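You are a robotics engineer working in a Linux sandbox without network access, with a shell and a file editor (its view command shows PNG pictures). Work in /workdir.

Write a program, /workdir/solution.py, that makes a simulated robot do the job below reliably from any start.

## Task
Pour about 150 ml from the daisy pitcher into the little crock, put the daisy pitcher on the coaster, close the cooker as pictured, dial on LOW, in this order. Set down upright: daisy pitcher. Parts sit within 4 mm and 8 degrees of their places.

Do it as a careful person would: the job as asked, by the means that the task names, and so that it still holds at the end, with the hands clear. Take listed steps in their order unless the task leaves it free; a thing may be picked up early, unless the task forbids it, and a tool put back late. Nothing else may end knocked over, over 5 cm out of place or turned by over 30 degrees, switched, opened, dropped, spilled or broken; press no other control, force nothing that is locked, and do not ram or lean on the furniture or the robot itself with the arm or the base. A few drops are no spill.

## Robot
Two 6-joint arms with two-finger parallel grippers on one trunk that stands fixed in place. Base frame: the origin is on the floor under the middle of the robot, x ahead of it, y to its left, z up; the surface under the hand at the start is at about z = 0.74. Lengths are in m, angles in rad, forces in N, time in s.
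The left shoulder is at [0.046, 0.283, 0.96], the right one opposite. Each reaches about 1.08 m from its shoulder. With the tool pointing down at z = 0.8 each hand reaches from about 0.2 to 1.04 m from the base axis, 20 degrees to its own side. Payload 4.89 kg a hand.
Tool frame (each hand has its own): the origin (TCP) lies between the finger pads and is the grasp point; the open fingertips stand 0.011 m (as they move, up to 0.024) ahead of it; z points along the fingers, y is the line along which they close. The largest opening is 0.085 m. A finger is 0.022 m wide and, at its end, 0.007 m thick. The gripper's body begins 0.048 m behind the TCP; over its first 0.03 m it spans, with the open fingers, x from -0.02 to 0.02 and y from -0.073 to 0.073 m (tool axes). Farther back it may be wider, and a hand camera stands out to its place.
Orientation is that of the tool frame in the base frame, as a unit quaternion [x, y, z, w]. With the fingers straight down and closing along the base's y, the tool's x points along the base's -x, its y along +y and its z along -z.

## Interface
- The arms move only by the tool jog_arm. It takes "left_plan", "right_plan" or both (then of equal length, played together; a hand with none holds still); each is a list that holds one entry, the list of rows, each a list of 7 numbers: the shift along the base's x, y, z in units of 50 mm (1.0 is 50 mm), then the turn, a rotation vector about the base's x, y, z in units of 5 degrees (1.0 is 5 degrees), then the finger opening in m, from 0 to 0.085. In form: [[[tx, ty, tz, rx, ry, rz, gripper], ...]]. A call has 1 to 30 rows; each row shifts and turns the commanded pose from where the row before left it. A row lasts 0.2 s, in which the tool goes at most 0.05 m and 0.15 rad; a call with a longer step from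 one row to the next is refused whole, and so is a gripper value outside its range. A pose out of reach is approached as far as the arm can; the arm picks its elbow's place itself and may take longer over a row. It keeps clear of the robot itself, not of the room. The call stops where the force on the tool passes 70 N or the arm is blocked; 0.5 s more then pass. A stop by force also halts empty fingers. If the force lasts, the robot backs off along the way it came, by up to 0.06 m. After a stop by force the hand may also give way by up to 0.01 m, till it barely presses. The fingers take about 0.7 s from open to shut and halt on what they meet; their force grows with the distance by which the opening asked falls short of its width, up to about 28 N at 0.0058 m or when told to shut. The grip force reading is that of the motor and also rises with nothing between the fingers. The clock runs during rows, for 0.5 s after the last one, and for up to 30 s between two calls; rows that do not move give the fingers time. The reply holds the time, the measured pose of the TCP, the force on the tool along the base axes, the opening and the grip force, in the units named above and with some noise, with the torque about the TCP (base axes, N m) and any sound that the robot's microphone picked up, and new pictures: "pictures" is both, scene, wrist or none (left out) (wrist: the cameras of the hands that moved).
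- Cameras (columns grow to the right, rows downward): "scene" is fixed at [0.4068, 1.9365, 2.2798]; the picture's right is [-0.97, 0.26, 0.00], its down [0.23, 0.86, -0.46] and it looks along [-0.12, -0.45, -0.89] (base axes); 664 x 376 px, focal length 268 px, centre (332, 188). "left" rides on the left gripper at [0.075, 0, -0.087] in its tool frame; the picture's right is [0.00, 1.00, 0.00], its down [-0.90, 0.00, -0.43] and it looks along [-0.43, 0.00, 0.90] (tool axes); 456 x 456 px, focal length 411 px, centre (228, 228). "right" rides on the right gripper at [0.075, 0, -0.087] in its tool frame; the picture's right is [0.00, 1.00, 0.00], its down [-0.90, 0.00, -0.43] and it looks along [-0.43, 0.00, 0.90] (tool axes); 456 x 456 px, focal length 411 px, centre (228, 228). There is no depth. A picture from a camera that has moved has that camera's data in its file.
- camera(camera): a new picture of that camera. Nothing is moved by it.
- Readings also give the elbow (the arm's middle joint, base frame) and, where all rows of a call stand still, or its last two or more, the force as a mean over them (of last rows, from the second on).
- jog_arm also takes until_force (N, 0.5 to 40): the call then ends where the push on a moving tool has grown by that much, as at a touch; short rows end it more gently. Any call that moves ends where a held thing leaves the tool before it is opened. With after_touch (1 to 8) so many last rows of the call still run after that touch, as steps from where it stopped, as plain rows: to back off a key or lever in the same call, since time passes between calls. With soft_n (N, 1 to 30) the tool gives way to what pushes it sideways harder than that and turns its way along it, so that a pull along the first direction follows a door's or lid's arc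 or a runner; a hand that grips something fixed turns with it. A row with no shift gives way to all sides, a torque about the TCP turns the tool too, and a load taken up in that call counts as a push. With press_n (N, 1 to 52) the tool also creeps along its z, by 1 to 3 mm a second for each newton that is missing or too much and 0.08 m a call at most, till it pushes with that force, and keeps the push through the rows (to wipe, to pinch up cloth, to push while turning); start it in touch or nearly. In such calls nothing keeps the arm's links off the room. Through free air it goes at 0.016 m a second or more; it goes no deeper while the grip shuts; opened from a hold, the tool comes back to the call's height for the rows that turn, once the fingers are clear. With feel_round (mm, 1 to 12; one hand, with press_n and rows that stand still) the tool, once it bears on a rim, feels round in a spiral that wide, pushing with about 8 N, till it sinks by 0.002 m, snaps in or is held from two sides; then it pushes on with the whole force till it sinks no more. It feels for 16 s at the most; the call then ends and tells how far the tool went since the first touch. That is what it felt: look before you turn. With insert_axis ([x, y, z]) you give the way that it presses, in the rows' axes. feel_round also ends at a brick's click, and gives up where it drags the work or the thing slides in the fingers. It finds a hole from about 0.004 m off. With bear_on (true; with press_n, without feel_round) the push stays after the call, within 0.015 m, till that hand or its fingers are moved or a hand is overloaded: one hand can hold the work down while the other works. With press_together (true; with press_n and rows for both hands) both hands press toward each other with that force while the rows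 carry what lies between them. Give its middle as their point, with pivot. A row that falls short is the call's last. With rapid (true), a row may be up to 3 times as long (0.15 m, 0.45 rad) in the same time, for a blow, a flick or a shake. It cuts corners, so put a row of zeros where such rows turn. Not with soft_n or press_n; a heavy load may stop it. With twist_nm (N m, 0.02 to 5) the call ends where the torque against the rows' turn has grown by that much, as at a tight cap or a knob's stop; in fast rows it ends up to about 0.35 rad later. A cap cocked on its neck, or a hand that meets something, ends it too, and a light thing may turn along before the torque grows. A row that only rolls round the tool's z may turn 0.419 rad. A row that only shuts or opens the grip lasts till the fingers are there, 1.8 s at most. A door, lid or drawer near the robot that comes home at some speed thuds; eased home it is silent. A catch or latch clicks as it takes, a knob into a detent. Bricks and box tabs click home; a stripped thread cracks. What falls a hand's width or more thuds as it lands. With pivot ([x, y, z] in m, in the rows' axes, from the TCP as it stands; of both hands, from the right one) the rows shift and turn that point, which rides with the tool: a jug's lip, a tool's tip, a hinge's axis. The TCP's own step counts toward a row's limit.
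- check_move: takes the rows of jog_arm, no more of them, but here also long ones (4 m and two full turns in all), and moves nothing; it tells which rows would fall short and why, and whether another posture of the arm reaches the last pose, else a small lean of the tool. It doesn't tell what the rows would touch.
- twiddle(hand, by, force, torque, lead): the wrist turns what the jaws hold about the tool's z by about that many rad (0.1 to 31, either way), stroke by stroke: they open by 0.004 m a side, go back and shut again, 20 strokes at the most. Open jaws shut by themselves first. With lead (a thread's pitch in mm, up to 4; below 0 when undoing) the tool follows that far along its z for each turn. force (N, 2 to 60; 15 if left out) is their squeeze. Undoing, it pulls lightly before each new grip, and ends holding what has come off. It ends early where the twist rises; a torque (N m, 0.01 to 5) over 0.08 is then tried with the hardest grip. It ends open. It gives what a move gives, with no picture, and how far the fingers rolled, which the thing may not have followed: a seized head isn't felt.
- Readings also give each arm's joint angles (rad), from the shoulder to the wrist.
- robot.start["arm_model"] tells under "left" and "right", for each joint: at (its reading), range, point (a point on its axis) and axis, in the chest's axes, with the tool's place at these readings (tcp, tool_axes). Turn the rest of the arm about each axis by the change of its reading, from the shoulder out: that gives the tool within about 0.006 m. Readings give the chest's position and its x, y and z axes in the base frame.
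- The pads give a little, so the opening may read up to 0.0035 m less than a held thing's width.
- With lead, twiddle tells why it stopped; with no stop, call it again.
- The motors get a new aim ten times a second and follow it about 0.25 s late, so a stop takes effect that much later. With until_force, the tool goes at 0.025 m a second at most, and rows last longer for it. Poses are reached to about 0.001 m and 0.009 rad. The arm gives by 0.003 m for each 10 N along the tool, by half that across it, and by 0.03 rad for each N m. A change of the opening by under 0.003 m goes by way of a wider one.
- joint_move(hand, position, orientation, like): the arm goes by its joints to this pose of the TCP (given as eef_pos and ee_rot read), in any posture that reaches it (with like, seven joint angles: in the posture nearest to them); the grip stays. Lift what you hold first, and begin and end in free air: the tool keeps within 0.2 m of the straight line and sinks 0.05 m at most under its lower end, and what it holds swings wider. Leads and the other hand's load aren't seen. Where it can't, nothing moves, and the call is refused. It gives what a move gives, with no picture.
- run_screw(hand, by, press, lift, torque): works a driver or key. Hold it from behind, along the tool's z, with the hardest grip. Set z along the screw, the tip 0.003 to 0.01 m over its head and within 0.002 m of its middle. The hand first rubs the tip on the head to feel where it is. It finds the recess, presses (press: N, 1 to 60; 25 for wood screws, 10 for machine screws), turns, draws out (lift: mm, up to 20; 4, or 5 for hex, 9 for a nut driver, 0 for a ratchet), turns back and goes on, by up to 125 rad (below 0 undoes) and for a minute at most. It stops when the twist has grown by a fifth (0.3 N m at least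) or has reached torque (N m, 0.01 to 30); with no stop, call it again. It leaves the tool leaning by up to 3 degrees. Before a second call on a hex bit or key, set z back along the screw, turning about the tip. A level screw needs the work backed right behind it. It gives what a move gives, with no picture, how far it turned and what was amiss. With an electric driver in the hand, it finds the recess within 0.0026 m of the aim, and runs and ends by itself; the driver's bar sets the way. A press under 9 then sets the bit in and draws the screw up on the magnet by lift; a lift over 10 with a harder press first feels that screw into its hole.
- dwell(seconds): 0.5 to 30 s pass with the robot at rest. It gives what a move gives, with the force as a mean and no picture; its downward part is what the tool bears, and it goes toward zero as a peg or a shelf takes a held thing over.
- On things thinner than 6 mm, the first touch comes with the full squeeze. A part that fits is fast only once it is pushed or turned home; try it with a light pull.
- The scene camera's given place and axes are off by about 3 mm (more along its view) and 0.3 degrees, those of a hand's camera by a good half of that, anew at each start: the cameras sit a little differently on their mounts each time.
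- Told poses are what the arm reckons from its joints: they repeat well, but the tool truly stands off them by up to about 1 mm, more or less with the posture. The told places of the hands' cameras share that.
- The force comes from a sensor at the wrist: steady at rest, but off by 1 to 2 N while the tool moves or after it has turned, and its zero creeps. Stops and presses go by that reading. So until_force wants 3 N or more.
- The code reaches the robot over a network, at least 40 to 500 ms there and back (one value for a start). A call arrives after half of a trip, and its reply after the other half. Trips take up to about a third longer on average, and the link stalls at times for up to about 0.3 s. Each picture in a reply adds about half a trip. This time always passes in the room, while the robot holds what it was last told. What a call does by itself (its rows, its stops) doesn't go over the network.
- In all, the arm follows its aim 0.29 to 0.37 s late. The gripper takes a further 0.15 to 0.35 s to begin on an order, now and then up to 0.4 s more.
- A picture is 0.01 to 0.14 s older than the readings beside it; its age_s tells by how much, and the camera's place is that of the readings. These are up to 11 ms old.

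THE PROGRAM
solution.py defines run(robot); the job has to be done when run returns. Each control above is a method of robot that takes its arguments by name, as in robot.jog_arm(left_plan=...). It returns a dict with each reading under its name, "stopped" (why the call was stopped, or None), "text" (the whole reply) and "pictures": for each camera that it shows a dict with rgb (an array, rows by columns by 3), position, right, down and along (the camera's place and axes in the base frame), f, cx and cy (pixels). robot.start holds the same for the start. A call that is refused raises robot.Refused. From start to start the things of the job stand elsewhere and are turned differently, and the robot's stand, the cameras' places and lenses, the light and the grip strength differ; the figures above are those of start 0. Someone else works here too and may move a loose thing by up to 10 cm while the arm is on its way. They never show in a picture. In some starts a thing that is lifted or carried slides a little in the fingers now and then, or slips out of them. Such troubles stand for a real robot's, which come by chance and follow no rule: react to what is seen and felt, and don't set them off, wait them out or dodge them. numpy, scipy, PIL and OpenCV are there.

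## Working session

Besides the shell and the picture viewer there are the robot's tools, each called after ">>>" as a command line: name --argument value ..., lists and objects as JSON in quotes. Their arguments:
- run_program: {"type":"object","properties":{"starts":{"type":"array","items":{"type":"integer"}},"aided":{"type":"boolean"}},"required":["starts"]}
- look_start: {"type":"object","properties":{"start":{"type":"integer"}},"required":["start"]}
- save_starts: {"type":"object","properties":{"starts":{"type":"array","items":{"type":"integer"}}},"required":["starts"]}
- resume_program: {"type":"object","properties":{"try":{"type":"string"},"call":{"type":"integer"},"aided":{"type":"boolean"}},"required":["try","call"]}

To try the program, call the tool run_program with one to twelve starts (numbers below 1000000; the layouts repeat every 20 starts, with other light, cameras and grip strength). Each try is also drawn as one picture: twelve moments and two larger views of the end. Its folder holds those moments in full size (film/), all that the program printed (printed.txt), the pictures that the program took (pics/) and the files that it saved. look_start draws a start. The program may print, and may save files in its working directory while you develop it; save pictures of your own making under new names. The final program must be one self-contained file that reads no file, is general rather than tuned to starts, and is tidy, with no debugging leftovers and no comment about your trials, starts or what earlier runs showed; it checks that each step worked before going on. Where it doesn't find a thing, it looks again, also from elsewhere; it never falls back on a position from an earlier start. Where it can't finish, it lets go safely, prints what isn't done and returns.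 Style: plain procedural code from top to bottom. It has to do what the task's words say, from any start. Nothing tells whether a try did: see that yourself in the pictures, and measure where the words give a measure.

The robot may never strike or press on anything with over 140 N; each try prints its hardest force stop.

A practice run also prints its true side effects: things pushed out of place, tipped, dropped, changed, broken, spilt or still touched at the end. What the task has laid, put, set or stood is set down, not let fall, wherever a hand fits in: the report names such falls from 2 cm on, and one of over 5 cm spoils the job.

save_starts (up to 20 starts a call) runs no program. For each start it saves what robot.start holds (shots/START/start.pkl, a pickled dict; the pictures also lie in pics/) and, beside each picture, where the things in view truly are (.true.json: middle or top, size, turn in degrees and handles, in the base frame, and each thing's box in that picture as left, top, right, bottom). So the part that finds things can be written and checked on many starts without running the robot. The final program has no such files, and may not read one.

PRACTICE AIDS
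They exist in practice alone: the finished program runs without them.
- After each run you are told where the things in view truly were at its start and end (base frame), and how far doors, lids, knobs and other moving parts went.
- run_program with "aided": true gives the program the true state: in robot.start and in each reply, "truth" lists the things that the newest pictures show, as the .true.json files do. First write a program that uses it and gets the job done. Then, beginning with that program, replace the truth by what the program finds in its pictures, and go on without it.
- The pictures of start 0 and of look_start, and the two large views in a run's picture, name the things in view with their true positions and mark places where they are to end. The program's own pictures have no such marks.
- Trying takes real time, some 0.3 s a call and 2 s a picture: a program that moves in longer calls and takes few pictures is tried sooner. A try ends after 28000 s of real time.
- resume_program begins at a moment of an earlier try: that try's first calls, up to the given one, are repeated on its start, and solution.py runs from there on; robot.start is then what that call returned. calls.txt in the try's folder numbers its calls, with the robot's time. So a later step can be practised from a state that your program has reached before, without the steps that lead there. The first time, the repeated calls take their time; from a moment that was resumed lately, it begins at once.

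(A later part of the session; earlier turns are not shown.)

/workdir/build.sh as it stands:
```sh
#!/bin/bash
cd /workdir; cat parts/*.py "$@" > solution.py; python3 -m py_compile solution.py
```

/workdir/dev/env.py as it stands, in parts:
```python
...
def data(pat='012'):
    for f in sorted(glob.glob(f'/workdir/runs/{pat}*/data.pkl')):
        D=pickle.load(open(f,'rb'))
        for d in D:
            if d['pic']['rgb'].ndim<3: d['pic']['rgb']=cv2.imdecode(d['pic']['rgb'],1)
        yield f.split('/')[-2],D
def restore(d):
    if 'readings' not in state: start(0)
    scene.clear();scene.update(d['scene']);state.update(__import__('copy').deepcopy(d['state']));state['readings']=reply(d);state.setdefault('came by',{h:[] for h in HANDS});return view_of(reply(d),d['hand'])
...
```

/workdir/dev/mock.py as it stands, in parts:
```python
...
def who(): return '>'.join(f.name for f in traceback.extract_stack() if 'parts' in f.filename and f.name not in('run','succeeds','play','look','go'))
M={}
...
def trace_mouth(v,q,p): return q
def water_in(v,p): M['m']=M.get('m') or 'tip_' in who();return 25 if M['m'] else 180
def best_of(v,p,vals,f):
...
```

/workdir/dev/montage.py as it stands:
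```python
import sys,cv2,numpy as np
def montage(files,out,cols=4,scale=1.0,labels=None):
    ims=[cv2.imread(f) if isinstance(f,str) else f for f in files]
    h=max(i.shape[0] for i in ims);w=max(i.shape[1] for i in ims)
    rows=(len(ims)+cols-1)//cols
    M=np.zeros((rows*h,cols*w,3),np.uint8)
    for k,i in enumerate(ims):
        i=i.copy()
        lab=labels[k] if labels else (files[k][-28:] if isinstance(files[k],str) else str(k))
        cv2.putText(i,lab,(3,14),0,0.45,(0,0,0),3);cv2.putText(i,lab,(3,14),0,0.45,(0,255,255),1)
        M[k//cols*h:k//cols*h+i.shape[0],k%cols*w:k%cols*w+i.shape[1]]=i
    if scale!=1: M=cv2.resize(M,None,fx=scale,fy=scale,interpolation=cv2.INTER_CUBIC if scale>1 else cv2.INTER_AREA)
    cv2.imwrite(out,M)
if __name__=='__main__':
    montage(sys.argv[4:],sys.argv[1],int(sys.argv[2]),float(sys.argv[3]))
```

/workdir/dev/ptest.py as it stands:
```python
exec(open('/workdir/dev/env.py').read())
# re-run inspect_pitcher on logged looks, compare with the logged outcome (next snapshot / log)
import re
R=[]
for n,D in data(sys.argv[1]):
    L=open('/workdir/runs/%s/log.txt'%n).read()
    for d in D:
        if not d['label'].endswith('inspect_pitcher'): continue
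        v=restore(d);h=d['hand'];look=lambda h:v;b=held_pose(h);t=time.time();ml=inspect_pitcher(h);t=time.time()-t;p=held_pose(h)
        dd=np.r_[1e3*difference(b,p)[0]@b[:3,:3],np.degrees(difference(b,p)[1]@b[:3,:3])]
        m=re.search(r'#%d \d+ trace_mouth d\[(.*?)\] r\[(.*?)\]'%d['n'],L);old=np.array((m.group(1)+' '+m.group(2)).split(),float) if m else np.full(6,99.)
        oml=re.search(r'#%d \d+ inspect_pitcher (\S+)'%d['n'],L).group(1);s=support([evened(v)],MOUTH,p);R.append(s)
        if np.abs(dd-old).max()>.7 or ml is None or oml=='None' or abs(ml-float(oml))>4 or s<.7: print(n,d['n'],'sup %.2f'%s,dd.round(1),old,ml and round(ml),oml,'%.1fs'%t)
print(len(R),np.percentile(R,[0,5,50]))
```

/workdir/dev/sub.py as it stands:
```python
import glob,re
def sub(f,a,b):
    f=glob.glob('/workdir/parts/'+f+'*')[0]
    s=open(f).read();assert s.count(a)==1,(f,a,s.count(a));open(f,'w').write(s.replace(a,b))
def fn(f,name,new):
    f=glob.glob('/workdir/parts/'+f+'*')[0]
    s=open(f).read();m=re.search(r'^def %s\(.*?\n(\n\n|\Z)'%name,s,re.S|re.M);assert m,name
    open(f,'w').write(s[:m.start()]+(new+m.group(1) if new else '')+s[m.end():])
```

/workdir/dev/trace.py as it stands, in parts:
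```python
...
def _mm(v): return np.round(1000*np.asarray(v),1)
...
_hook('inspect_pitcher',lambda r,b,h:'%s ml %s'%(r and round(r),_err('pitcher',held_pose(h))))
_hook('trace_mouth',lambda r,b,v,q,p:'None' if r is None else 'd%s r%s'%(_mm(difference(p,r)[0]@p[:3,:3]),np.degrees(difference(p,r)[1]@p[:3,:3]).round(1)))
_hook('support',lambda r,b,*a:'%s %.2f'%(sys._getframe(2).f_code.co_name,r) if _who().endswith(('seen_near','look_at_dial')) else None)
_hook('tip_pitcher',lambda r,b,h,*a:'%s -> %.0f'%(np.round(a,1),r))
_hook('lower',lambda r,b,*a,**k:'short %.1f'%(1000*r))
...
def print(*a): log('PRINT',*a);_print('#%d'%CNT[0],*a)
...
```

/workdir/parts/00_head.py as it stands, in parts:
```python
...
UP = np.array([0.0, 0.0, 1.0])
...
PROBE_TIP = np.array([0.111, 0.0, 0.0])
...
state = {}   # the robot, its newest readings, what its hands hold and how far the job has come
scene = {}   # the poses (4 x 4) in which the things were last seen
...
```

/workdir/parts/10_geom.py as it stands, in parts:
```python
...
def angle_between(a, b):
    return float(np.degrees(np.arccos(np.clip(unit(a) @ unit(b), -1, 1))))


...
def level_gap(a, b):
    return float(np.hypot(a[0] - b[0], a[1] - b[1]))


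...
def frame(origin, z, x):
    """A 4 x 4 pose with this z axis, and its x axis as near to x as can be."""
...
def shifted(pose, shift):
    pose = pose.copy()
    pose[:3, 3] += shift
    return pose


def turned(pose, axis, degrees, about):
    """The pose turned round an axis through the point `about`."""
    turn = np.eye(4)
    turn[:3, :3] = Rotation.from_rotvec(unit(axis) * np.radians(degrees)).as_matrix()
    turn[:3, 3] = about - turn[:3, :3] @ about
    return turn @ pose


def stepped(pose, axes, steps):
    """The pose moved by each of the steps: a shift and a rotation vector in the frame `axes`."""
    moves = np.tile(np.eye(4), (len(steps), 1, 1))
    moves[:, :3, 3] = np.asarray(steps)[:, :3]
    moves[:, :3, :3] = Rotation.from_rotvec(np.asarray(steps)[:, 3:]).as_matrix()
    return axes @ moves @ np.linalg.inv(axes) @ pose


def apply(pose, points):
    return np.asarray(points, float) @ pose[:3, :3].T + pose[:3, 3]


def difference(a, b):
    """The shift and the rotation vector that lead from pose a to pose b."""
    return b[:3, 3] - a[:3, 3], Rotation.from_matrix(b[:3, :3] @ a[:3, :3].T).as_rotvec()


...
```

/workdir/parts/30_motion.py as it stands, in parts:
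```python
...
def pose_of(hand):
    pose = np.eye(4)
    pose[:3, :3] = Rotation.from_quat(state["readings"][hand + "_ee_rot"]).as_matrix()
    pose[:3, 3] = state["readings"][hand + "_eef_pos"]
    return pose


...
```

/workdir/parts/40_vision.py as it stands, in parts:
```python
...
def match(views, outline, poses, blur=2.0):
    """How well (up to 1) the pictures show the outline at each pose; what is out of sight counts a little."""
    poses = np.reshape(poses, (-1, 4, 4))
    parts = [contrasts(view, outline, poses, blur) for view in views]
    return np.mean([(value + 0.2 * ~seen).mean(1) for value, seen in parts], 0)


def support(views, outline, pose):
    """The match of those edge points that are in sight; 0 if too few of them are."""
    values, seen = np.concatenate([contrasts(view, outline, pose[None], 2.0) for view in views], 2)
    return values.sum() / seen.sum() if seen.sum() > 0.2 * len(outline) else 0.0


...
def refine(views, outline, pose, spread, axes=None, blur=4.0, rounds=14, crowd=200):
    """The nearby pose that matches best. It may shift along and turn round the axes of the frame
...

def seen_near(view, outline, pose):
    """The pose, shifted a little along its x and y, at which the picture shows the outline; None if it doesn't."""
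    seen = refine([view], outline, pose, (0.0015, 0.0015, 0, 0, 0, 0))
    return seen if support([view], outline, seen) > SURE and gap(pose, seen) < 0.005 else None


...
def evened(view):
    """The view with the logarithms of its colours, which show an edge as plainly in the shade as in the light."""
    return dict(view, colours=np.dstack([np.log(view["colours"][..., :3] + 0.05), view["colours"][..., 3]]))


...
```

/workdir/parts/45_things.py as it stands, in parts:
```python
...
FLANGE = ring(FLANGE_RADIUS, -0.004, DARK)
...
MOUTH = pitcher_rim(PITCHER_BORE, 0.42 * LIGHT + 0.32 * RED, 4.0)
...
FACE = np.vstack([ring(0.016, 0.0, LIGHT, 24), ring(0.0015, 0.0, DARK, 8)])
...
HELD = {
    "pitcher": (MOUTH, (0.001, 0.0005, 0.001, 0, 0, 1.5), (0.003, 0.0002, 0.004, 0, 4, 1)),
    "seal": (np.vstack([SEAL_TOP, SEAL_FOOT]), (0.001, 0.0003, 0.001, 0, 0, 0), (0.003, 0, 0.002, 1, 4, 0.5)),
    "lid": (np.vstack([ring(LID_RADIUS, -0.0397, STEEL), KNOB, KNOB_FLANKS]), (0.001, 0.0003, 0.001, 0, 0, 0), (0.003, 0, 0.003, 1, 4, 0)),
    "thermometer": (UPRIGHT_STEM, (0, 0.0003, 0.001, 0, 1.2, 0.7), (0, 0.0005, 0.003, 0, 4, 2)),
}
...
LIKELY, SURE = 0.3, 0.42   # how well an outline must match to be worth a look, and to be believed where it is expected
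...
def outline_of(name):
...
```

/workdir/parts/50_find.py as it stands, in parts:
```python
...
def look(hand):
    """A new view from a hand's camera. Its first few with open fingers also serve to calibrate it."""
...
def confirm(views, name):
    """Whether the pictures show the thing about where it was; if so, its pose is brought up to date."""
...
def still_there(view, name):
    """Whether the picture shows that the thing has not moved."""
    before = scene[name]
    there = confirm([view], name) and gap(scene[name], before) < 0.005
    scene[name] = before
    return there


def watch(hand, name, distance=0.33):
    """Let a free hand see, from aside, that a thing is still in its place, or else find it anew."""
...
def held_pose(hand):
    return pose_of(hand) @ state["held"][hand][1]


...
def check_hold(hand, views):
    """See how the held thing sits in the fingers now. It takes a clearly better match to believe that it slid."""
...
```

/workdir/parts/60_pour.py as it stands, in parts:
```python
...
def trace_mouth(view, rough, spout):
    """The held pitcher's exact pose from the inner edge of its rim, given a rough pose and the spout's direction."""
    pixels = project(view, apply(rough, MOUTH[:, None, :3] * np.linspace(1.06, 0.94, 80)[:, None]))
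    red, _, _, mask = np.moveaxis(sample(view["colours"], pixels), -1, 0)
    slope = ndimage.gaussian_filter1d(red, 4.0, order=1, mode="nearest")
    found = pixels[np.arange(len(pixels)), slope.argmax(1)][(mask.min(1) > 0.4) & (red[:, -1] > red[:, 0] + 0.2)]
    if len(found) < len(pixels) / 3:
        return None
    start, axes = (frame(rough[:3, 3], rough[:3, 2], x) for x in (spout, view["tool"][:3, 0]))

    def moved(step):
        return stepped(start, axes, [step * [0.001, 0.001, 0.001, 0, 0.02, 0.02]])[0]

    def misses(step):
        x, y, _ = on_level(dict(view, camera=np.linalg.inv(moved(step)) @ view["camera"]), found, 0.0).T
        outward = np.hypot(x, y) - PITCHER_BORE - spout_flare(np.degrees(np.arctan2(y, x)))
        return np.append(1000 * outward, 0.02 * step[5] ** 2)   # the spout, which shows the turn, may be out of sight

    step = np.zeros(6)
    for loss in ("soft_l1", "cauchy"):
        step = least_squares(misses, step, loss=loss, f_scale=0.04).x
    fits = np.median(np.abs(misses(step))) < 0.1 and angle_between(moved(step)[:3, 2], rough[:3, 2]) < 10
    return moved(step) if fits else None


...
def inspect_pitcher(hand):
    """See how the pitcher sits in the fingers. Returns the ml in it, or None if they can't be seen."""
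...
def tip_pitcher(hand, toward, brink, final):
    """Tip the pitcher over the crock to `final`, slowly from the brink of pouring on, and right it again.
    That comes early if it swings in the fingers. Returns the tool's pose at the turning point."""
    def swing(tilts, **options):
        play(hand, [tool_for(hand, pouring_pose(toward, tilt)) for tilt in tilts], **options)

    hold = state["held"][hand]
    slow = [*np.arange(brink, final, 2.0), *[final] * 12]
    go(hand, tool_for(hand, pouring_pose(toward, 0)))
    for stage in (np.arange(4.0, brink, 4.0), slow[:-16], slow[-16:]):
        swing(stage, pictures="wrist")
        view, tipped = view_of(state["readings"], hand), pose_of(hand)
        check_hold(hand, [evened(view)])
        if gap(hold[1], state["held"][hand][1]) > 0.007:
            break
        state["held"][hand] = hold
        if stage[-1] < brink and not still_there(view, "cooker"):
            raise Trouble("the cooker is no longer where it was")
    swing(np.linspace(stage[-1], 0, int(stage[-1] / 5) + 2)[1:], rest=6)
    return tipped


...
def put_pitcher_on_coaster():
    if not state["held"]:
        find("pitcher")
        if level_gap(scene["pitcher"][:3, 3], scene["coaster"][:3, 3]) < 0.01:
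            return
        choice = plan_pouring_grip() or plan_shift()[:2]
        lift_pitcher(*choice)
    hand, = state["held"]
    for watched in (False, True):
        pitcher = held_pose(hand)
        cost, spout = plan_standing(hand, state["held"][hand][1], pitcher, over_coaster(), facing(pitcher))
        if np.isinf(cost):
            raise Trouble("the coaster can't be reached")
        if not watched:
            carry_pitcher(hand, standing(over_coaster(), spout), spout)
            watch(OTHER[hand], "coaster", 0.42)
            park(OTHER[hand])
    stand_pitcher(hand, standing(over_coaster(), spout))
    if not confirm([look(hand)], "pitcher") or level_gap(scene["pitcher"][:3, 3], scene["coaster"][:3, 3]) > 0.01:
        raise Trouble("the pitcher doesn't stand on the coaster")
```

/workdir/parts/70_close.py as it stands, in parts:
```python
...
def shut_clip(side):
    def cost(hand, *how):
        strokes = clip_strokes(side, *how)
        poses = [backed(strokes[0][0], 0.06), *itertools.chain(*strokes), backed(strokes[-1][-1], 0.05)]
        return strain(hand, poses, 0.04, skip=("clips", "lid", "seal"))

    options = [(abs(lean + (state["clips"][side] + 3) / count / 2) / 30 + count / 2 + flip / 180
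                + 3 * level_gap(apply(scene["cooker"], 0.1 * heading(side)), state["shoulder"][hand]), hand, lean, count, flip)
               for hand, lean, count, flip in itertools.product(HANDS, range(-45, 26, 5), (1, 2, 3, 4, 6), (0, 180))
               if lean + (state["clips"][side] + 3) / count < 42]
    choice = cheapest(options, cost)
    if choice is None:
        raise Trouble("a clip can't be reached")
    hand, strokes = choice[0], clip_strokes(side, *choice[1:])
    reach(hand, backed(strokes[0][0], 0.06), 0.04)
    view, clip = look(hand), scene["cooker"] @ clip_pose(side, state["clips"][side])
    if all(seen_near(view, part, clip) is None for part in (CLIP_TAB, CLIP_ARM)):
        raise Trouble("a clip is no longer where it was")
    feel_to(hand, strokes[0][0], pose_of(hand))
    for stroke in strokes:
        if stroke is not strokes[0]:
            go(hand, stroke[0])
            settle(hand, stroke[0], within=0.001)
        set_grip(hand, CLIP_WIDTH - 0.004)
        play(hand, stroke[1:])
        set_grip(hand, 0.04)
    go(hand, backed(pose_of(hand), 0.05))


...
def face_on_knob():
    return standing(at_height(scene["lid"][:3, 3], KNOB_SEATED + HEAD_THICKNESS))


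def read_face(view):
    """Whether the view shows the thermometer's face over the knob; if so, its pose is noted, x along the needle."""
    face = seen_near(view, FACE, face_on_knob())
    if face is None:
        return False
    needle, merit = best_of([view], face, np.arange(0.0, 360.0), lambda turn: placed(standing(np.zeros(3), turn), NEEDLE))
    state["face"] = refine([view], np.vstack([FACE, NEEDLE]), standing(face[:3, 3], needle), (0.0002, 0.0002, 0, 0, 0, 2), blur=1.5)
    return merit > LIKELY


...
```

```bash
cd /workdir && export OMP_NUM_THREADS=1 OPENBLAS_NUM_THREADS=1 && cat > /tmp/e.py <<'E'
import sys;sys.path.insert(0,'dev')
from sub import *
fn('50','check_hold','''def check_hold(hand, views):
    """See how the held thing sits in the fingers now. The farther it would have slid, the better the match must be."""
    name, tool, before = state["held"][hand][0], pose_of(hand), held_pose(hand)
    outline, snug, slid = HELD[name]
    axes = frame(tool[:3, 3], before[:3, 2], tool[:3, 0])
    slides = np.random.default_rng(0).normal(0, (1, 0, 1, 0, 1, 0), (6000, 6))
    far = stepped(before, axes, slides * slid * (2.5, 0, 2.5, 0, np.radians(4), 0))
    doubt = 0.05 + 0.02 * slides[:, 0] ** 2
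    likely = np.argsort(doubt - match(views, outline, far, 4.0 if name == "thermometer" else 7.0))[:3]
    tries = [refine(views, outline, before, snug, axes, 6.0, 20)]
    tries += [refine(views, outline, pose, 0.3 * np.array(slid), axes, 4.0, 20) for pose in far[likely]]
    pose = tries[np.argmax(match(views, outline, tries) - [0.0, *doubt[likely]])]
    if support(views, outline, pose) > LIKELY:
        state["held"][hand] = name, np.linalg.inv(tool) @ pose
''')
E
python3 /tmp/e.py
cat > dev/swtest.py <<'E'
exec(open('/workdir/dev/env.py').read())
for n,D in data('023'):
    snug=D[1]['state']['held']
    for d in D[1:]:
        v=restore(d);h=d['hand'];state['held']=dict(snug)
        b=held_pose(h);check_hold(h,[evened(v)]);p=held_pose(h);t=trace_mouth(v,p,b[:3,0])
        print(d['n'],'true',d['truth']['daisy pitcher'].get('tilt'),'%.1f s%.2f t%s'%(angle_between(p[:3,2],UP),support([evened(v)],MOUTH,p),None if t is None else round(angle_between(t[:3,2],UP),1)),still_there(v,'cooker'),'%.2f'%support([v],outline_of('cooker'),scene['cooker']),end=' | ')
E
python3 dev/swtest.py; echo
(python3 dev/ptest.py '01[78]' > /tmp/a.txt &  python3 dev/ptest.py '02[12]' > /tmp/b.txt; wait); cat /tmp/a.txt /tmp/b.txt
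cat > dev/hcmp.py <<'E'
exec(open('/workdir/dev/env.py').read())
# synthetic slides: new vs old check_hold; prints error percentiles (mm)
import re
new=check_hold;exec(re.search(r'^def check_hold.*?\n\n\n',open('/workdir/parts_022/50_find.py').read(),re.S|re.M).group(0));old=check_hold
PT={'pitcher':(0,0,-.12),'seal':(0,0,0),'lid':(0,0,-.045),'thermometer':PROBE_TIP}
S={'pitcher':[(0,0,0),(0,8,0),(0,22,0),(4,0,18),(-4,0,-18),(0,0,8)],'seal':[(0,0,0),(4,0,0),(0,2,0),(0,0,10),(-3,1,-10)],'lid':[(0,0,0),(4,0,0),(0,6,0),(0,0,12),(-3,3,-8)],'thermometer':[(0,0,0),(0,4,0),(0,0,5),(0,0,-10),(0,3,17)]}
R={}
for r,D in data(sys.argv[1]):
    for i,d in enumerate(D):
        h=d['hand']
        if h in d['state'].get('held',{}):
            name=d['state']['held'][h][0]
            if name not in sys.argv[2]: continue
            vs=[restore(D[i-1])] if name!='pitcher' else []
            vs=[restore(d)]+vs
            if name=='pitcher': vs=[evened(vs[0])]
            old(h,vs);p=held_pose(h);T=pose_of(h);ax=frame(T[:3,3],UP,T[:3,0] if name!='thermometer' else T[:3,2])
            for s in S[name]:
                dx,dz,a=s;q=turned(shifted(p,ax[:3,0]*dx/1e3+UP*dz/1e3),T[:3,1],a,T[:3,3]);e=[]
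                for f in (old,new):
                    state['held'][h]=name,np.linalg.inv(T)@q;f(h,vs);e.append(1e3*np.linalg.norm(apply(held_pose(h),PT[name])-apply(p,PT[name])))
                R.setdefault((name,s),[]).append(e)
for k,v in R.items(): print(k,len(v),'old',np.percentile(np.array(v)[:,0],[50,85,100]).round(1),'new',np.percentile(np.array(v)[:,1],[50,85,100]).round(1))
E
(python3 dev/hcmp.py 022 pitcher > /tmp/a.txt &  python3 dev/hcmp.py 022 seal,lid,thermometer > /tmp/b.txt; wait); cat /tmp/a.txt /tmp/b.txt
```

```text
1 true 1 0.2 s0.99 t0.8 True 0.56 | 4 true 17 17.6 s0.99 t17.1 True 0.70 | 6 true 18 17.3 s0.80 tNone True 0.79 | 8 true 26 26.1 s0.83 tNone True 0.80 | 10 true 34 34.1 s0.86 tNone True 0.89 | 12 true 42 42.2 s0.92 tNone True 0.86 | 14 true 49 50.2 s0.92 t49.1 True 0.84 | 16 true 45 39.8 s0.91 t45.7 True 0.72 | 18 true 51 46.6 s0.90 t52.2 True 0.64 | 20 true 27 23.1 s0.92 t26.8 True 0.84 | 22 true 22 33.3 s0.54 tNone True 0.72 | 24 true 4 4.3 s0.91 t4.6 True 0.55 | 26 true 18 19.6 s0.94 t18.0 True 0.56 | 
017_start73 42 sup 0.97 [-1.1 -0.3 -0.2  0.6 -1.4 -0. ] [-1.1 -0.3 -0.2  0.6 -1.3 -0.1] 23 28 0.4s
017_start78 40 sup 0.72 [-1.2  0.7  0.7  0.   1.1 -0.6] [ -1.4   0.7   0.9   0.    1.4 -25.1] 179 183 0.4s
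017_start80 32 sup 0.95 [ 0.9  0.1 -1.9 -0.   0.3  0.5] [ 0.9  0.1 -1.9 -0.   0.4 14.4] 178 178 0.4s
70 [0.7221 0.9366 0.9756]
021_start143 52 sup 0.97 [-0.   0.1 -0.1 -0.   0.7  0.1] [-0.   0.1 -0.1 -0.   0.4  0.1] 21 17 0.4s
022_start168 67 sup 0.43 [-14.4  -2.9   2.7   7.9 -37.6  -0.4] [99. 99. 99. 99. 99. 99.] None None 0.4s
022_start168 68 sup 0.40 [-13.6  -2.8   3.3   7.5 -35.5  -0.1] [99. 99. 99. 99. 99. 99.] None None 0.4s
022_start168 72 sup 0.46 [-13.6  -2.7   3.4   7.4 -35.3  -0.2] [99. 99. 99. 99. 99. 99.] None None 0.4s
022_start168 97 sup 0.97 [-3.6 -1.3 -0.7  1.9 -4.2 -1.1] [-3.6 -1.3 -0.6  1.8 -4.1 -1.1] 29 45 0.4s
022_start170 115 sup 0.97 [-0.  -0.  -0.1  0.  -0.2  0. ] [-0.2 -0.  -0.   0.  -1.3  0.1] 15 15 0.4s
022_start174 71 sup 0.96 [-0.   0.  -0.1  0.  -0.1  0. ] [-0.   0.  -0.2  0.  -0.5  0. ] 125 130 0.4s
022_start178 32 sup 0.84 [-1.3  0.9  1.3 -0.  -0.   1.1] [99. 99. 99. 99. 99. 99.] None None 0.4s
70 [0.4035 0.7606 0.9736]
('pitcher', (0, 0, 0)) 57 old [0.  0.1 1.1] new [0.  0.1 1.1]
('pitcher', (0, 8, 0)) 57 old [ 0.5  3.6 23.7] new [ 0.5  5.2 11.9]
('pitcher', (0, 22, 0)) 57 old [ 8.3 18.8 35.3] new [ 7.3  9.8 15.4]
('pitcher', (4, 0, 18)) 57 old [ 6.9 14.7 34.8] new [10.8 14.7 73.3]
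('pitcher', (-4, 0, -18)) 57 old [35.  36.1 87. ] new [35.  36.1 38.1]
('pitcher', (0, 0, 8)) 57 old [16.1 16.8 19.2] new [16.1 16.8 19.2]
('seal', (0, 0, 0)) 10 old [0.1 0.3 0.4] new [0.1 0.3 0.4]
('seal', (4, 0, 0)) 10 old [0.8 0.9 1.1] new [0.8 0.9 1.1]
('seal', (0, 2, 0)) 10 old [0.5 0.8 0.9] new [0.5 0.8 0.9]
('seal', (0, 0, 10)) 10 old [1.1 2.  3. ] new [0.5 0.7 0.9]
('seal', (-3, 1, -10)) 10 old [1.  1.3 3. ] new [0.4 0.8 0.9]
('lid', (0, 0, 0)) 10 old [0.  0.1 0.5] new [0.  0.1 0.5]
('lid', (4, 0, 0)) 10 old [0.1 2.3 4. ] new [0.1 3.  4. ]
('lid', (0, 6, 0)) 10 old [2.  5.3 7.5] new [2.5 5.3 7.5]
('lid', (0, 0, 12)) 10 old [ 0.7  2.8 10.6] new [ 1.2  3.  10.6]
('lid', (-3, 3, -8)) 10 old [ 1.3  4.9 10.4] new [ 1.7  4.8 10.4]
('thermometer', (0, 0, 0)) 10 old [0.1 0.4 1. ] new [0.1 0.4 1. ]
('thermometer', (0, 4, 0)) 10 old [4.  4.1 4.1] new [4.  4.1 4.1]
('thermometer', (0, 0, 5)) 10 old [0.2 0.6 2.3] new [0.2 0.6 2.3]
('thermometer', (0, 0, -10)) 10 old [0.1 0.7 1.5] new [0.3 0.4 1.5]
('thermometer', (0, 3, 17)) 10 old [3.2 3.6 3.6] new [3.3 3.6 4.1]
```

```bash
cd /workdir && export OMP_NUM_THREADS=1 OPENBLAS_NUM_THREADS=1 && python3 - <<'E'
import sys;sys.path.insert(0,'dev')
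from sub import *
sub('60','rough[:3, 2]) < 10','rough[:3, 2]) < 25')
sub('50','4.0 if name == "thermometer" else 7.0))[:3]','4.0))[:4]')
E
python3 dev/swtest.py; echo
cat > dev/icmp.py <<'E'
exec(open('/workdir/dev/env.py').read())
R={}
for r,D in data(sys.argv[1]):
    for d in D:
        if not d['label'].endswith('inspect_pitcher'): continue
        v=restore(d);h=d['hand'];look=lambda h:v
        if inspect_pitcher(h) is None: continue
        p=held_pose(h);T=pose_of(h)
        for s in [(8,0,0),(22,0,0),(0,6,18),(0,-6,18),(0,12,18),(0,-12,18),(0,18,18),(0,-18,18),(0,36,18),(0,-36,18),(0,15,0),(0,-15,0)]:
            q=turned(shifted(p,UP*s[0]/1e3),T[:3,1],s[1],apply(T,[0,0,s[2]/1e3]));state['held'][h]='pitcher',np.linalg.inv(T)@q;inspect_pitcher(h)
            R.setdefault(s,[]).append(1e3*np.linalg.norm(apply(held_pose(h),(0,0,-.12))-apply(p,(0,0,-.12))))
for k,v in R.items(): print(k,len(v),np.percentile(v,[50,85,95,100]).round(1))
E
(python3 dev/icmp.py 022 > /tmp/a.txt &  python3 dev/hcmp.py 022 seal,lid,thermometer > /tmp/b.txt; wait); cat /tmp/a.txt /tmp/b.txt
```

```text
1 true 1 0.2 s0.99 t0.8 True 0.56 | 4 true 17 17.6 s0.99 t17.1 True 0.70 | 6 true 18 17.0 s0.80 tNone True 0.79 | 8 true 26 24.9 s0.83 tNone True 0.80 | 10 true 34 32.3 s0.86 tNone True 0.89 | 12 true 42 40.2 s0.91 tNone True 0.86 | 14 true 49 48.7 s0.91 t49.3 True 0.84 | 16 true 45 42.7 s0.94 t45.4 True 0.72 | 18 true 51 46.1 s0.87 tNone True 0.64 | 20 true 27 27.8 s0.97 tNone True 0.84 | 22 true 22 22.3 s0.87 tNone True 0.72 | 24 true 4 4.3 s0.91 t4.5 True 0.55 | 26 true 18 19.3 s0.94 t18.1 True 0.56 | 
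(8, 0, 0) 53 [0.2 0.5 0.6 0.8]
(22, 0, 0) 53 [0.2 0.5 0.9 1.4]
(0, 6, 18) 53 [0.2 0.6 0.8 5. ]
(0, -6, 18) 53 [0.2 0.6 0.9 1.1]
(0, 12, 18) 53 [ 0.3  0.6  1.2 42.4]
(0, -12, 18) 53 [0.2 0.5 0.7 0.9]
(0, 18, 18) 53 [0.4 0.7 1.2 1.5]
(0, -18, 18) 53 [0.3 0.5 0.9 2. ]
(0, 36, 18) 53 [0.6 1.1 1.6 1.9]
(0, -36, 18) 53 [0.3 0.6 0.8 1.8]
(0, 15, 0) 53 [ 0.3  0.7  1.1 42.4]
(0, -15, 0) 53 [0.3 0.5 0.7 0.8]
('seal', (0, 0, 0)) 10 old [0.1 0.3 0.4] new [0.1 0.3 0.4]
('seal', (4, 0, 0)) 10 old [0.8 0.9 1.1] new [0.8 0.9 1.1]
('seal', (0, 2, 0)) 10 old [0.5 0.8 0.9] new [0.5 0.8 0.9]
('seal', (0, 0, 10)) 10 old [1.1 2.  3. ] new [0.4 0.8 2.7]
('seal', (-3, 1, -10)) 10 old [1.  1.3 3. ] new [0.4 0.9 2.7]
('lid', (0, 0, 0)) 10 old [0.  0.1 0.5] new [0.  0.3 0.9]
('lid', (4, 0, 0)) 10 old [0.1 2.3 4. ] new [0.1 1.4 4. ]
('lid', (0, 6, 0)) 10 old [2.  5.3 7.5] new [1.6 5.3 7.5]
('lid', (0, 0, 12)) 10 old [ 0.7  2.8 10.6] new [0.7 1.3 1.5]
('lid', (-3, 3, -8)) 10 old [ 1.3  4.9 10.4] new [0.8 1.1 1.6]
('thermometer', (0, 0, 0)) 10 old [0.1 0.4 1. ] new [0.1 0.4 1. ]
('thermometer', (0, 4, 0)) 10 old [4.  4.1 4.1] new [4.  4.1 4.1]
('thermometer', (0, 0, 5)) 10 old [0.2 0.6 2.3] new [0.2 0.6 2.3]
('thermometer', (0, 0, -10)) 10 old [0.1 0.7 1.5] new [0.3 0.4 1.5]
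('thermometer', (0, 3, 17)) 10 old [3.2 3.6 3.6] new [3.3 3.6 4.1]
```

```bash
cd /workdir && export OMP_NUM_THREADS=1 OPENBLAS_NUM_THREADS=1 && python3 - <<'E'
import sys;sys.path.insert(0,'dev')
from sub import *
sub('60','''    if not confirm([look(hand)], "pitcher") or level_gap(scene["pitcher"][:3, 3], scene["coaster"][:3, 3]) > 0.01:
''','''    upright = confirm([look(hand)], "pitcher")
    watch(hand, "coaster")
    if not upright or level_gap(scene["pitcher"][:3, 3], scene["coaster"][:3, 3]) > 0.01:
''')
s=open('dev/mock.py').read()
s=s.replace("def water_in(v,p): M['m']=M.get('m') or 'tip_' in who();return 25 if M['m'] else 180","def water_in(v,p): return 25 if M.get('m') else 180\n_tip=tip_pitcher\ndef tip_pitcher(*a): M['m']=1;return _tip(*a)\ndef check_hold(h,vs):\n    o=HELD[state['held'][h][0]][0];p=held_pose(h);held=state['held'];state['held']={};support(vs,o,p);state['held']=held")
open('dev/mock.py','w').write(s)
s=open('dev/trace.py').read()
s=s.replace("""'None' if r is None else 'd%s r%s'%(_mm(difference(p,r)[0]@p[:3,:3]),np.degrees(difference(p,r)[1]@p[:3,:3]).round(1)))""","""'None' if r is None else 'd%s r%s'%(_mm(difference(q,r)[0]@q[:3,:3]),np.degrees(difference(q,r)[1]@q[:3,:3]).round(1)))""")
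s=s.replace("""'%s -> %.0f'%(np.round(a,1),r))""","""'%s'%(np.round(a,1),))""")
open('dev/trace.py','w').write(s)
E
time python3 dev/mock.py "range(20)" | cut -c1-150 | head -50
```

```text
== 0: 198 calls 56 pics 527s +19s pitc:r10 pitc:l30 seal:r0 lid:l0 ther:r25
  seen [0.29] pour>tip_pitcher>still_there>confirm
== 3: 172 calls 50 pics 451s +10s pitc:l24 seal:r0 lid:r0 ther:r20
  seen [0.38] pour>tip_pitcher>still_there>confirm
== 6: 223 calls 59 pics 597s +17s pitc:l0 pitc:l30 seal:r1 lid:l0 ther:r41 ther:r0
  seen [0.37] pour>tip_pitcher>still_there>confirm
== 7: 176 calls 50 pics 467s +12s pitc:l24 seal:r0 lid:l0 ther:r30
  seen [0.32] pour>tip_pitcher>still_there>confirm
== 8: 170 calls 50 pics 448s +10s pitc:l24 seal:r0 lid:r10 ther:l30
  seen [0.32] pour>tip_pitcher>still_there>confirm
== 13: 176 calls 50 pics 470s +10s pitc:l24 seal:r0 lid:r0 ther:r30
  seen [0.24] pour>tip_pitcher>still_there>confirm
real	2m3.755s
user	3m59.242s
sys	0m0.946s
```

```bash
cd /workdir && python3 - <<'E'
import sys;sys.path.insert(0,'dev')
from sub import *
sub('60','''not still_there(view, "cooker"):''','''seen_near(view, FLANGE, scene["cooker"], LIKELY) is None:''')
sub('40','def seen_near(view, outline, pose):','def seen_near(view, outline, pose, enough):')
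sub('40','seen) > SURE and','seen) > enough and')
sub('70','seen_near(view, part, clip)','seen_near(view, part, clip, SURE)')
sub('70','seen_near(view, FACE, face_on_knob())','seen_near(view, FACE, face_on_knob(), SURE)')
E
./build.sh dev/trace.py
```

```text
(no output)
```

>>> run_program --starts '[168,170,174,179,173,180,177,167]' --aided true

```text
start 168: the program ran to its end; ended at 735 s after 286 calls; force stops 0; side effects: none; picture: runs/024_start168/film.png
truly, at the start (base frame, m): daisy pitcher middle [0.82, 0.155, 0.8], turned -153.0 degrees; little crock middle [0.647, 0.032, 0.811], turned -135.0 degrees; coaster top [0.728, 0.269, 0.746], turned 45.0 degrees; little slow cooker middle [0.627, 0.052, 0.788], turned -135.0 degrees; lid seal middle [0.491, -0.155, 0.764], turned -133.0 degrees; little cooker lid middle [0.316, -0.064, 0.774], turned -38.0 degrees; dial thermometer middle [0.44, 0.07, 0.755], turned 144.0 degrees; right lid clip middle [0.569, -0.046, 0.833], turned to 70.0 degrees (shut 0.0, open 70.0); left lid clip middle [0.725, 0.11, 0.833], turned to 70.0 degrees (shut 0.0, open 70.0); coaster middle [0.728, 0.269, 0.743], turned -135.0 degrees
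truly, at the end (base frame, m): daisy pitcher middle [0.712, 0.271, 0.806], turned -13.0 degrees; little crock middle [0.647, 0.031, 0.811], turned -136.0 degrees; coaster top [0.728, 0.269, 0.746], turned 45.0 degrees; little slow cooker middle [0.627, 0.051, 0.788], turned -136.0 degrees; lid seal middle [0.648, 0.031, 0.852], turned -133.0 degrees; little cooker lid middle [0.648, 0.033, 0.871], turned -39.0 degrees; dial thermometer middle [0.648, 0.032, 0.85], turned -136.0 degrees
truly, parts that move: right lid clip turns from 0 (shut) to 70 (open) degrees: 70 at the start, -0 to 70 on the way, 0 at the end; left lid clip turns from 0 (shut) to 70 (open) degrees: 70 at the start, -0 to 70 on the way, -0 at the end; little cooker dial turns from 0 (shut) to 180 (open) degrees: 0 at the start, 0 to 90.5 on the way, 90.5 at the end
#41 Trouble: the pitcher has slid in the fingers.
#72 Trouble: the pitcher has slid in the fingers.
#116 Trouble: the pitcher slipped out of the fingers.
#152 Poured about 149 ml.
#196 Trouble: the lid slipped out of the fingers.
#286 The job is done.

start 170: the program ran to its end; ended at 690 s after 248 calls; force stops 0; side effects: none; picture: runs/024_start170/film.png
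truly, at the start (base frame, m): daisy pitcher middle [0.937, 0.099, 0.8], turned -144.0 degrees; little crock middle [0.788, -0.039, 0.811], turned -135.0 degrees; coaster top [0.87, 0.198, 0.746], turned 45.0 degrees; little slow cooker middle [0.768, -0.019, 0.788], turned -135.0 degrees; lid seal middle [0.591, -0.218, 0.764], turned -136.0 degrees; little cooker lid middle [0.439, -0.12, 0.775], turned -77.0 degrees; dial thermometer middle [0.818, -0.207, 0.75], turned 18.0 degrees
truly, at the end (base frame, m): daisy pitcher middle [0.853, 0.202, 0.806], turned -7.0 degrees; little crock middle [0.788, -0.04, 0.811], turned -136.0 degrees; coaster top [0.87, 0.198, 0.746], turned 45.0 degrees; little slow cooker middle [0.768, -0.019, 0.788], turned -136.0 degrees; little cooker lid middle [0.788, -0.038, 0.871], turned -83.0 degrees; dial thermometer middle [0.787, -0.037, 0.85], turned -138.0 degrees
truly, parts that move: right lid clip turns from 0 (shut) to 70 (open) degrees: 70 at the start, -0 to 70 on the way, -0 at the end; left lid clip turns from 0 (shut) to 70 (open) degrees: 70 at the start, -0 to 70 on the way, 0 at the end; little cooker dial turns from 0 (shut) to 180 (open) degrees: 0 at the start, 0 to 90.5 on the way, 90.5 at the end
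#65 Trouble: the level in the pitcher can't be seen.
#100 Poured about 147 ml.
#248 The job is done.

start 174: the program ran to its end; ended at 502 s after 173 calls; force stops 0; side effects: none; picture: runs/024_start174/film.png
truly, at the start (base frame, m): daisy pitcher middle [0.847, 0.227, 0.8], turned -120.0 degrees; little crock middle [0.647, 0.032, 0.811], turned -135.0 degrees; coaster top [0.728, 0.269, 0.746], turned 45.0 degrees; little slow cooker middle [0.627, 0.052, 0.788], turned -135.0 degrees; lid seal middle [0.464, -0.136, 0.764], turned -130.0 degrees; little cooker lid middle [0.356, 0.027, 0.774], turned -49.0 degrees; dial thermometer middle [0.674, -0.122, 0.75], turned 51.0 degrees; right lid clip middle [0.569, -0.046, 0.833], turned to 70.0 degrees (shut 0.0, open 70.0); drying board middle [0.438, -0.114, 0.767], turned -130.0 degrees; left lid clip middle [0.725, 0.11, 0.833], turned to 70.0 degrees (shut 0.0, open 70.0); little cooker dial middle [0.575, 0.104, 0.777], turned to 0.0 degrees (shut 0.0, open 180.0)
truly, at the end (base frame, m): daisy pitcher middle [0.734, 0.283, 0.806], turned -105.0 degrees; little crock middle [0.645, 0.031, 0.811], turned -136.0 degrees; coaster top [0.728, 0.269, 0.746], turned 45.0 degrees; little slow cooker middle [0.625, 0.051, 0.788], turned -137.0 degrees; lid seal middle [0.646, 0.032, 0.852], turned -130.0 degrees; little cooker lid middle [0.645, 0.031, 0.871], turned -53.0 degrees; dial thermometer middle [0.645, 0.031, 0.85], turned -136.0 degrees; second light switch rocker middle [0.722, -0.67, 1.193], turned to 7.0 degrees (shut -7.0, open 7.0); light switch rocker middle [0.741, -0.651, 1.193], turned to 7.0 degrees (shut -7.0, open 7.0)
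truly, parts that move: right lid clip turns from 0 (shut) to 70 (open) degrees: 70 at the start, -0 to 70 on the way, -0 at the end; left lid clip turns from 0 (shut) to 70 (open) degrees: 70 at the start, -0 to 70 on the way, -0 at the end; little cooker dial turns from 0 (shut) to 180 (open) degrees: 0 at the start, 0 to 90.4 on the way, 90.4 at the end; second light switch rocker turns from -7 (shut) to 7 (open) degrees: 7 at the start, 7 to 7 on the way, 7 at the end; light switch rocker turns from -7 (shut) to 7 (open) degrees: 7 at the start, 7 to 7 on the way, 7 at the end
#45 Poured about 150 ml.
#173 The job is done.

start 179: the program ran to its end; ended at 524 s after 178 calls; force stops 0; side effects: none; picture: runs/024_start179/film.png
truly, at the start (base frame, m): daisy pitcher middle [0.837, 0.224, 0.8], turned -131.0 degrees; little crock middle [0.647, 0.032, 0.811], turned -135.0 degrees; coaster top [0.728, 0.269, 0.746], turned 45.0 degrees; little slow cooker middle [0.627, 0.052, 0.788], turned -135.0 degrees; lid seal middle [0.475, -0.143, 0.764], turned -138.0 degrees; little cooker lid middle [0.361, -0.022, 0.775], turned -126.0 degrees; dial thermometer middle [0.716, -0.178, 0.75], turned 149.0 degrees; right lid clip middle [0.569, -0.046, 0.833], turned to 70.0 degrees (shut 0.0, open 70.0); left lid clip middle [0.725, 0.11, 0.833], turned to 70.0 degrees (shut 0.0, open 70.0); drying board middle [0.451, -0.117, 0.767], turned -138.0 degrees; little cooker dial middle [0.575, 0.104, 0.777], turned to 0.0 degrees (shut 0.0, open 180.0)
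truly, at the end (base frame, m): daisy pitcher middle [0.734, 0.285, 0.806], turned -106.0 degrees; little crock middle [0.647, 0.031, 0.811], turned -135.0 degrees; coaster top [0.728, 0.269, 0.746], turned 45.0 degrees; little slow cooker middle [0.626, 0.051, 0.788], turned -135.0 degrees; lid seal middle [0.647, 0.031, 0.852], turned -138.0 degrees; little cooker lid middle [0.646, 0.031, 0.871], turned -126.0 degrees; dial thermometer middle [0.645, 0.03, 0.85], turned -134.0 degrees
truly, parts that move: right lid clip turns from 0 (shut) to 70 (open) degrees: 70 at the start, -0 to 70 on the way, -0 at the end; left lid clip turns from 0 (shut) to 70 (open) degrees: 70 at the start, -0 to 70 on the way, -0 at the end; little cooker dial turns from 0 (shut) to 180 (open) degrees: 0 at the start, 0 to 90.5 on the way, 90.5 at the end
#45 Poured about 147 ml.
#178 The job is done.

start 173: the program ran to its end; ended at 467 s after 176 calls; force stops 0; side effects: none; picture: runs/024_start173/film.png
truly, at the start (base frame, m): daisy pitcher middle [0.813, 0.038, 0.8], turned -159.0 degrees; little crock middle [0.647, -0.11, 0.811], turned -135.0 degrees; coaster top [0.728, 0.127, 0.746], turned 45.0 degrees; little slow cooker middle [0.627, -0.09, 0.788], turned -135.0 degrees; lid seal middle [0.501, -0.32, 0.764], turned -129.0 degrees; little cooker lid middle [0.377, -0.193, 0.775], turned -148.0 degrees; dial thermometer middle [0.676, -0.25, 0.75], turned 104.0 degrees; right lid clip middle [0.569, -0.188, 0.833], turned to 70.0 degrees (shut 0.0, open 70.0); drying board middle [0.473, -0.298, 0.767], turned -129.0 degrees; little cooker dial middle [0.575, -0.038, 0.777], turned to 0.0 degrees (shut 0.0, open 180.0); left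 lid clip middle [0.725, -0.032, 0.833], turned to 70.0 degrees (shut 0.0, open 70.0)
truly, at the end (base frame, m): daisy pitcher middle [0.744, 0.131, 0.806], turned -165.0 degrees; little crock middle [0.646, -0.11, 0.811], turned -135.0 degrees; coaster top [0.729, 0.127, 0.746], turned 45.0 degrees; little slow cooker middle [0.626, -0.09, 0.788], turned -135.0 degrees; lid seal middle [0.647, -0.11, 0.852], turned -129.0 degrees; little cooker lid middle [0.646, -0.11, 0.871], turned -148.0 degrees; dial thermometer middle [0.646, -0.111, 0.85], turned -135.0 degrees
truly, parts that move: right lid clip turns from 0 (shut) to 70 (open) degrees: 70 at the start, -0 to 70 on the way, 0 at the end; little cooker dial turns from 0 (shut) to 180 (open) degrees: 0 at the start, 0 to 90.5 on the way, 90.5 at the end; left lid clip turns from 0 (shut) to 70 (open) degrees: 70 at the start, -0 to 70 on the way, -0 at the end
#46 Poured about 149 ml.
#176 The job is done.

start 180: the program ran to its end; ended at 571 s after 202 calls; force stops 0; side effects: none; picture: runs/024_start180/film.png
truly, at the start (base frame, m): daisy pitcher middle [0.828, -0.072, 0.8], turned 155.0 degrees; little crock middle [0.718, 0.102, 0.811], turned -135.0 degrees; coaster top [0.799, 0.339, 0.746], turned 45.0 degrees; little slow cooker middle [0.698, 0.123, 0.788], turned -135.0 degrees; lid seal middle [0.561, -0.053, 0.764], turned -138.0 degrees; little cooker lid middle [0.437, 0.055, 0.775], turned -134.0 degrees; dial thermometer middle [0.694, -0.08, 0.755], turned 52.0 degrees; little cooker dial middle [0.646, 0.175, 0.777], turned to 0.0 degrees (shut 0.0, open 180.0); left lid clip middle [0.796, 0.18, 0.833], turned to 70.0 degrees (shut 0.0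, open 70.0); coaster middle [0.799, 0.339, 0.743], turned -135.0 degrees
truly, at the end (base frame, m): daisy pitcher middle [0.802, 0.322, 0.806], turned 95.0 degrees; little crock middle [0.717, 0.102, 0.811], turned -136.0 degrees; coaster top [0.799, 0.339, 0.746], turned 45.0 degrees; little slow cooker middle [0.697, 0.122, 0.788], turned -136.0 degrees; lid seal middle [0.718, 0.102, 0.852], turned -139.0 degrees; little cooker lid middle [0.716, 0.102, 0.871], turned -135.0 degrees; dial thermometer middle [0.716, 0.103, 0.85], turned -136.0 degrees
truly, parts that move: little cooker dial turns from 0 (shut) to 180 (open) degrees: 0 at the start, 0 to 90.5 on the way, 90.5 at the end; left lid clip turns from 0 (shut) to 70 (open) degrees: 70 at the start, -0 to 70 on the way, -0 at the end; right lid clip turns from 0 (shut) to 70 (open) degrees: 70 at the start, -0 to 70 on the way, -0 at the end
#68 Poured about 148 ml.
#202 The job is done.

start 177: the program ran to its end; ended at 553 s after 205 calls; force stops 0; side effects: none; picture: runs/024_start177/film.png
truly, at the start (base frame, m): daisy pitcher middle [0.636, 0.191, 0.8], turned -111.0 degrees; little crock middle [0.535, 0.03, 0.811], turned -90.0 degrees; coaster top [0.425, 0.255, 0.746], turned 90.0 degrees; little slow cooker middle [0.507, 0.03, 0.788], turned -90.0 degrees; lid seal middle [0.523, -0.25, 0.764], turned -90.0 degrees; little cooker lid middle [0.34, -0.237, 0.775], turned 47.0 degrees; dial thermometer middle [0.558, -0.052, 0.75], turned 87.0 degrees; left lid clip middle [0.535, 0.14, 0.833], turned to 70.0 degrees (shut 0.0, open 70.0); right lid clip middle [0.535, -0.08, 0.833], turned to 70.0 degrees (shut 0.0, open 70.0); coaster middle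 [0.425, 0.255, 0.743], turned -90.0 degrees; little cooker dial middle [0.433, 0.03, 0.777], turned to 0.0 degrees (shut 0.0, open 180.0)
truly, at the end (base frame, m): daisy pitcher middle [0.433, 0.271, 0.806], turned -116.0 degrees; little crock middle [0.534, 0.03, 0.811], turned -90.0 degrees; coaster top [0.425, 0.255, 0.746], turned 90.0 degrees; little slow cooker middle [0.505, 0.03, 0.788], turned -90.0 degrees; lid seal middle [0.534, 0.029, 0.852], turned -89.0 degrees; little cooker lid middle [0.533, 0.03, 0.871], turned 47.0 degrees; dial thermometer middle [0.534, 0.029, 0.85], turned -91.0 degrees
truly, parts that move: left lid clip turns from 0 (shut) to 70 (open) degrees: 70 at the start, -0 to 70 on the way, -0 at the end; right lid clip turns from 0 (shut) to 70 (open) degrees: 70 at the start, -0 to 70 on the way, -0 at the end; little cooker dial turns from 0 (shut) to 180 (open) degrees: 0 at the start, 0 to 90.5 on the way, 90.5 at the end
#46 Poured about 150 ml.
#205 The job is done.

start 167: the program ran to its end; ended at 536 s after 178 calls; force stops 0; side effects: none; picture: runs/024_start167/film.png
truly, at the start (base frame, m): daisy pitcher middle [0.846, 0.256, 0.8], turned -150.0 degrees; little crock middle [0.682, 0.138, 0.811], turned -135.0 degrees; coaster top [0.764, 0.375, 0.746], turned 45.0 degrees; little slow cooker middle [0.662, 0.158, 0.788], turned -135.0 degrees; lid seal middle [0.497, -0.058, 0.764], turned -136.0 degrees; little cooker lid middle [0.368, 0.066, 0.775], turned 129.0 degrees; dial thermometer middle [0.714, -0.027, 0.75], turned 1.0 degrees; right lid clip middle [0.604, 0.06, 0.833], turned to 70.0 degrees (shut 0.0, open 70.0); drying board middle [0.473, -0.033, 0.767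], turned -136.0 degrees
truly, at the end (base frame, m): daisy pitcher middle [0.781, 0.378, 0.806], turned -164.0 degrees; little crock middle [0.683, 0.138, 0.811], turned -136.0 degrees; coaster top [0.764, 0.375, 0.746], turned 45.0 degrees; little slow cooker middle [0.662, 0.158, 0.788], turned -136.0 degrees; little cooker lid middle [0.681, 0.137, 0.871], turned 129.0 degrees; dial thermometer middle [0.68, 0.137, 0.85], turned -136.0 degrees
truly, parts that move: right lid clip turns from 0 (shut) to 70 (open) degrees: 70 at the start, -0 to 70 on the way, -0 at the end; left lid clip turns from 0 (shut) to 70 (open) degrees: 70 at the start, -0 to 70 on the way, 0 at the end; little cooker dial turns from 0 (shut) to 180 (open) degrees: 0 at the start, 0 to 90.5 on the way, 90.5 at the end
#45 Poured about 147 ml.
#178 The job is done.
```

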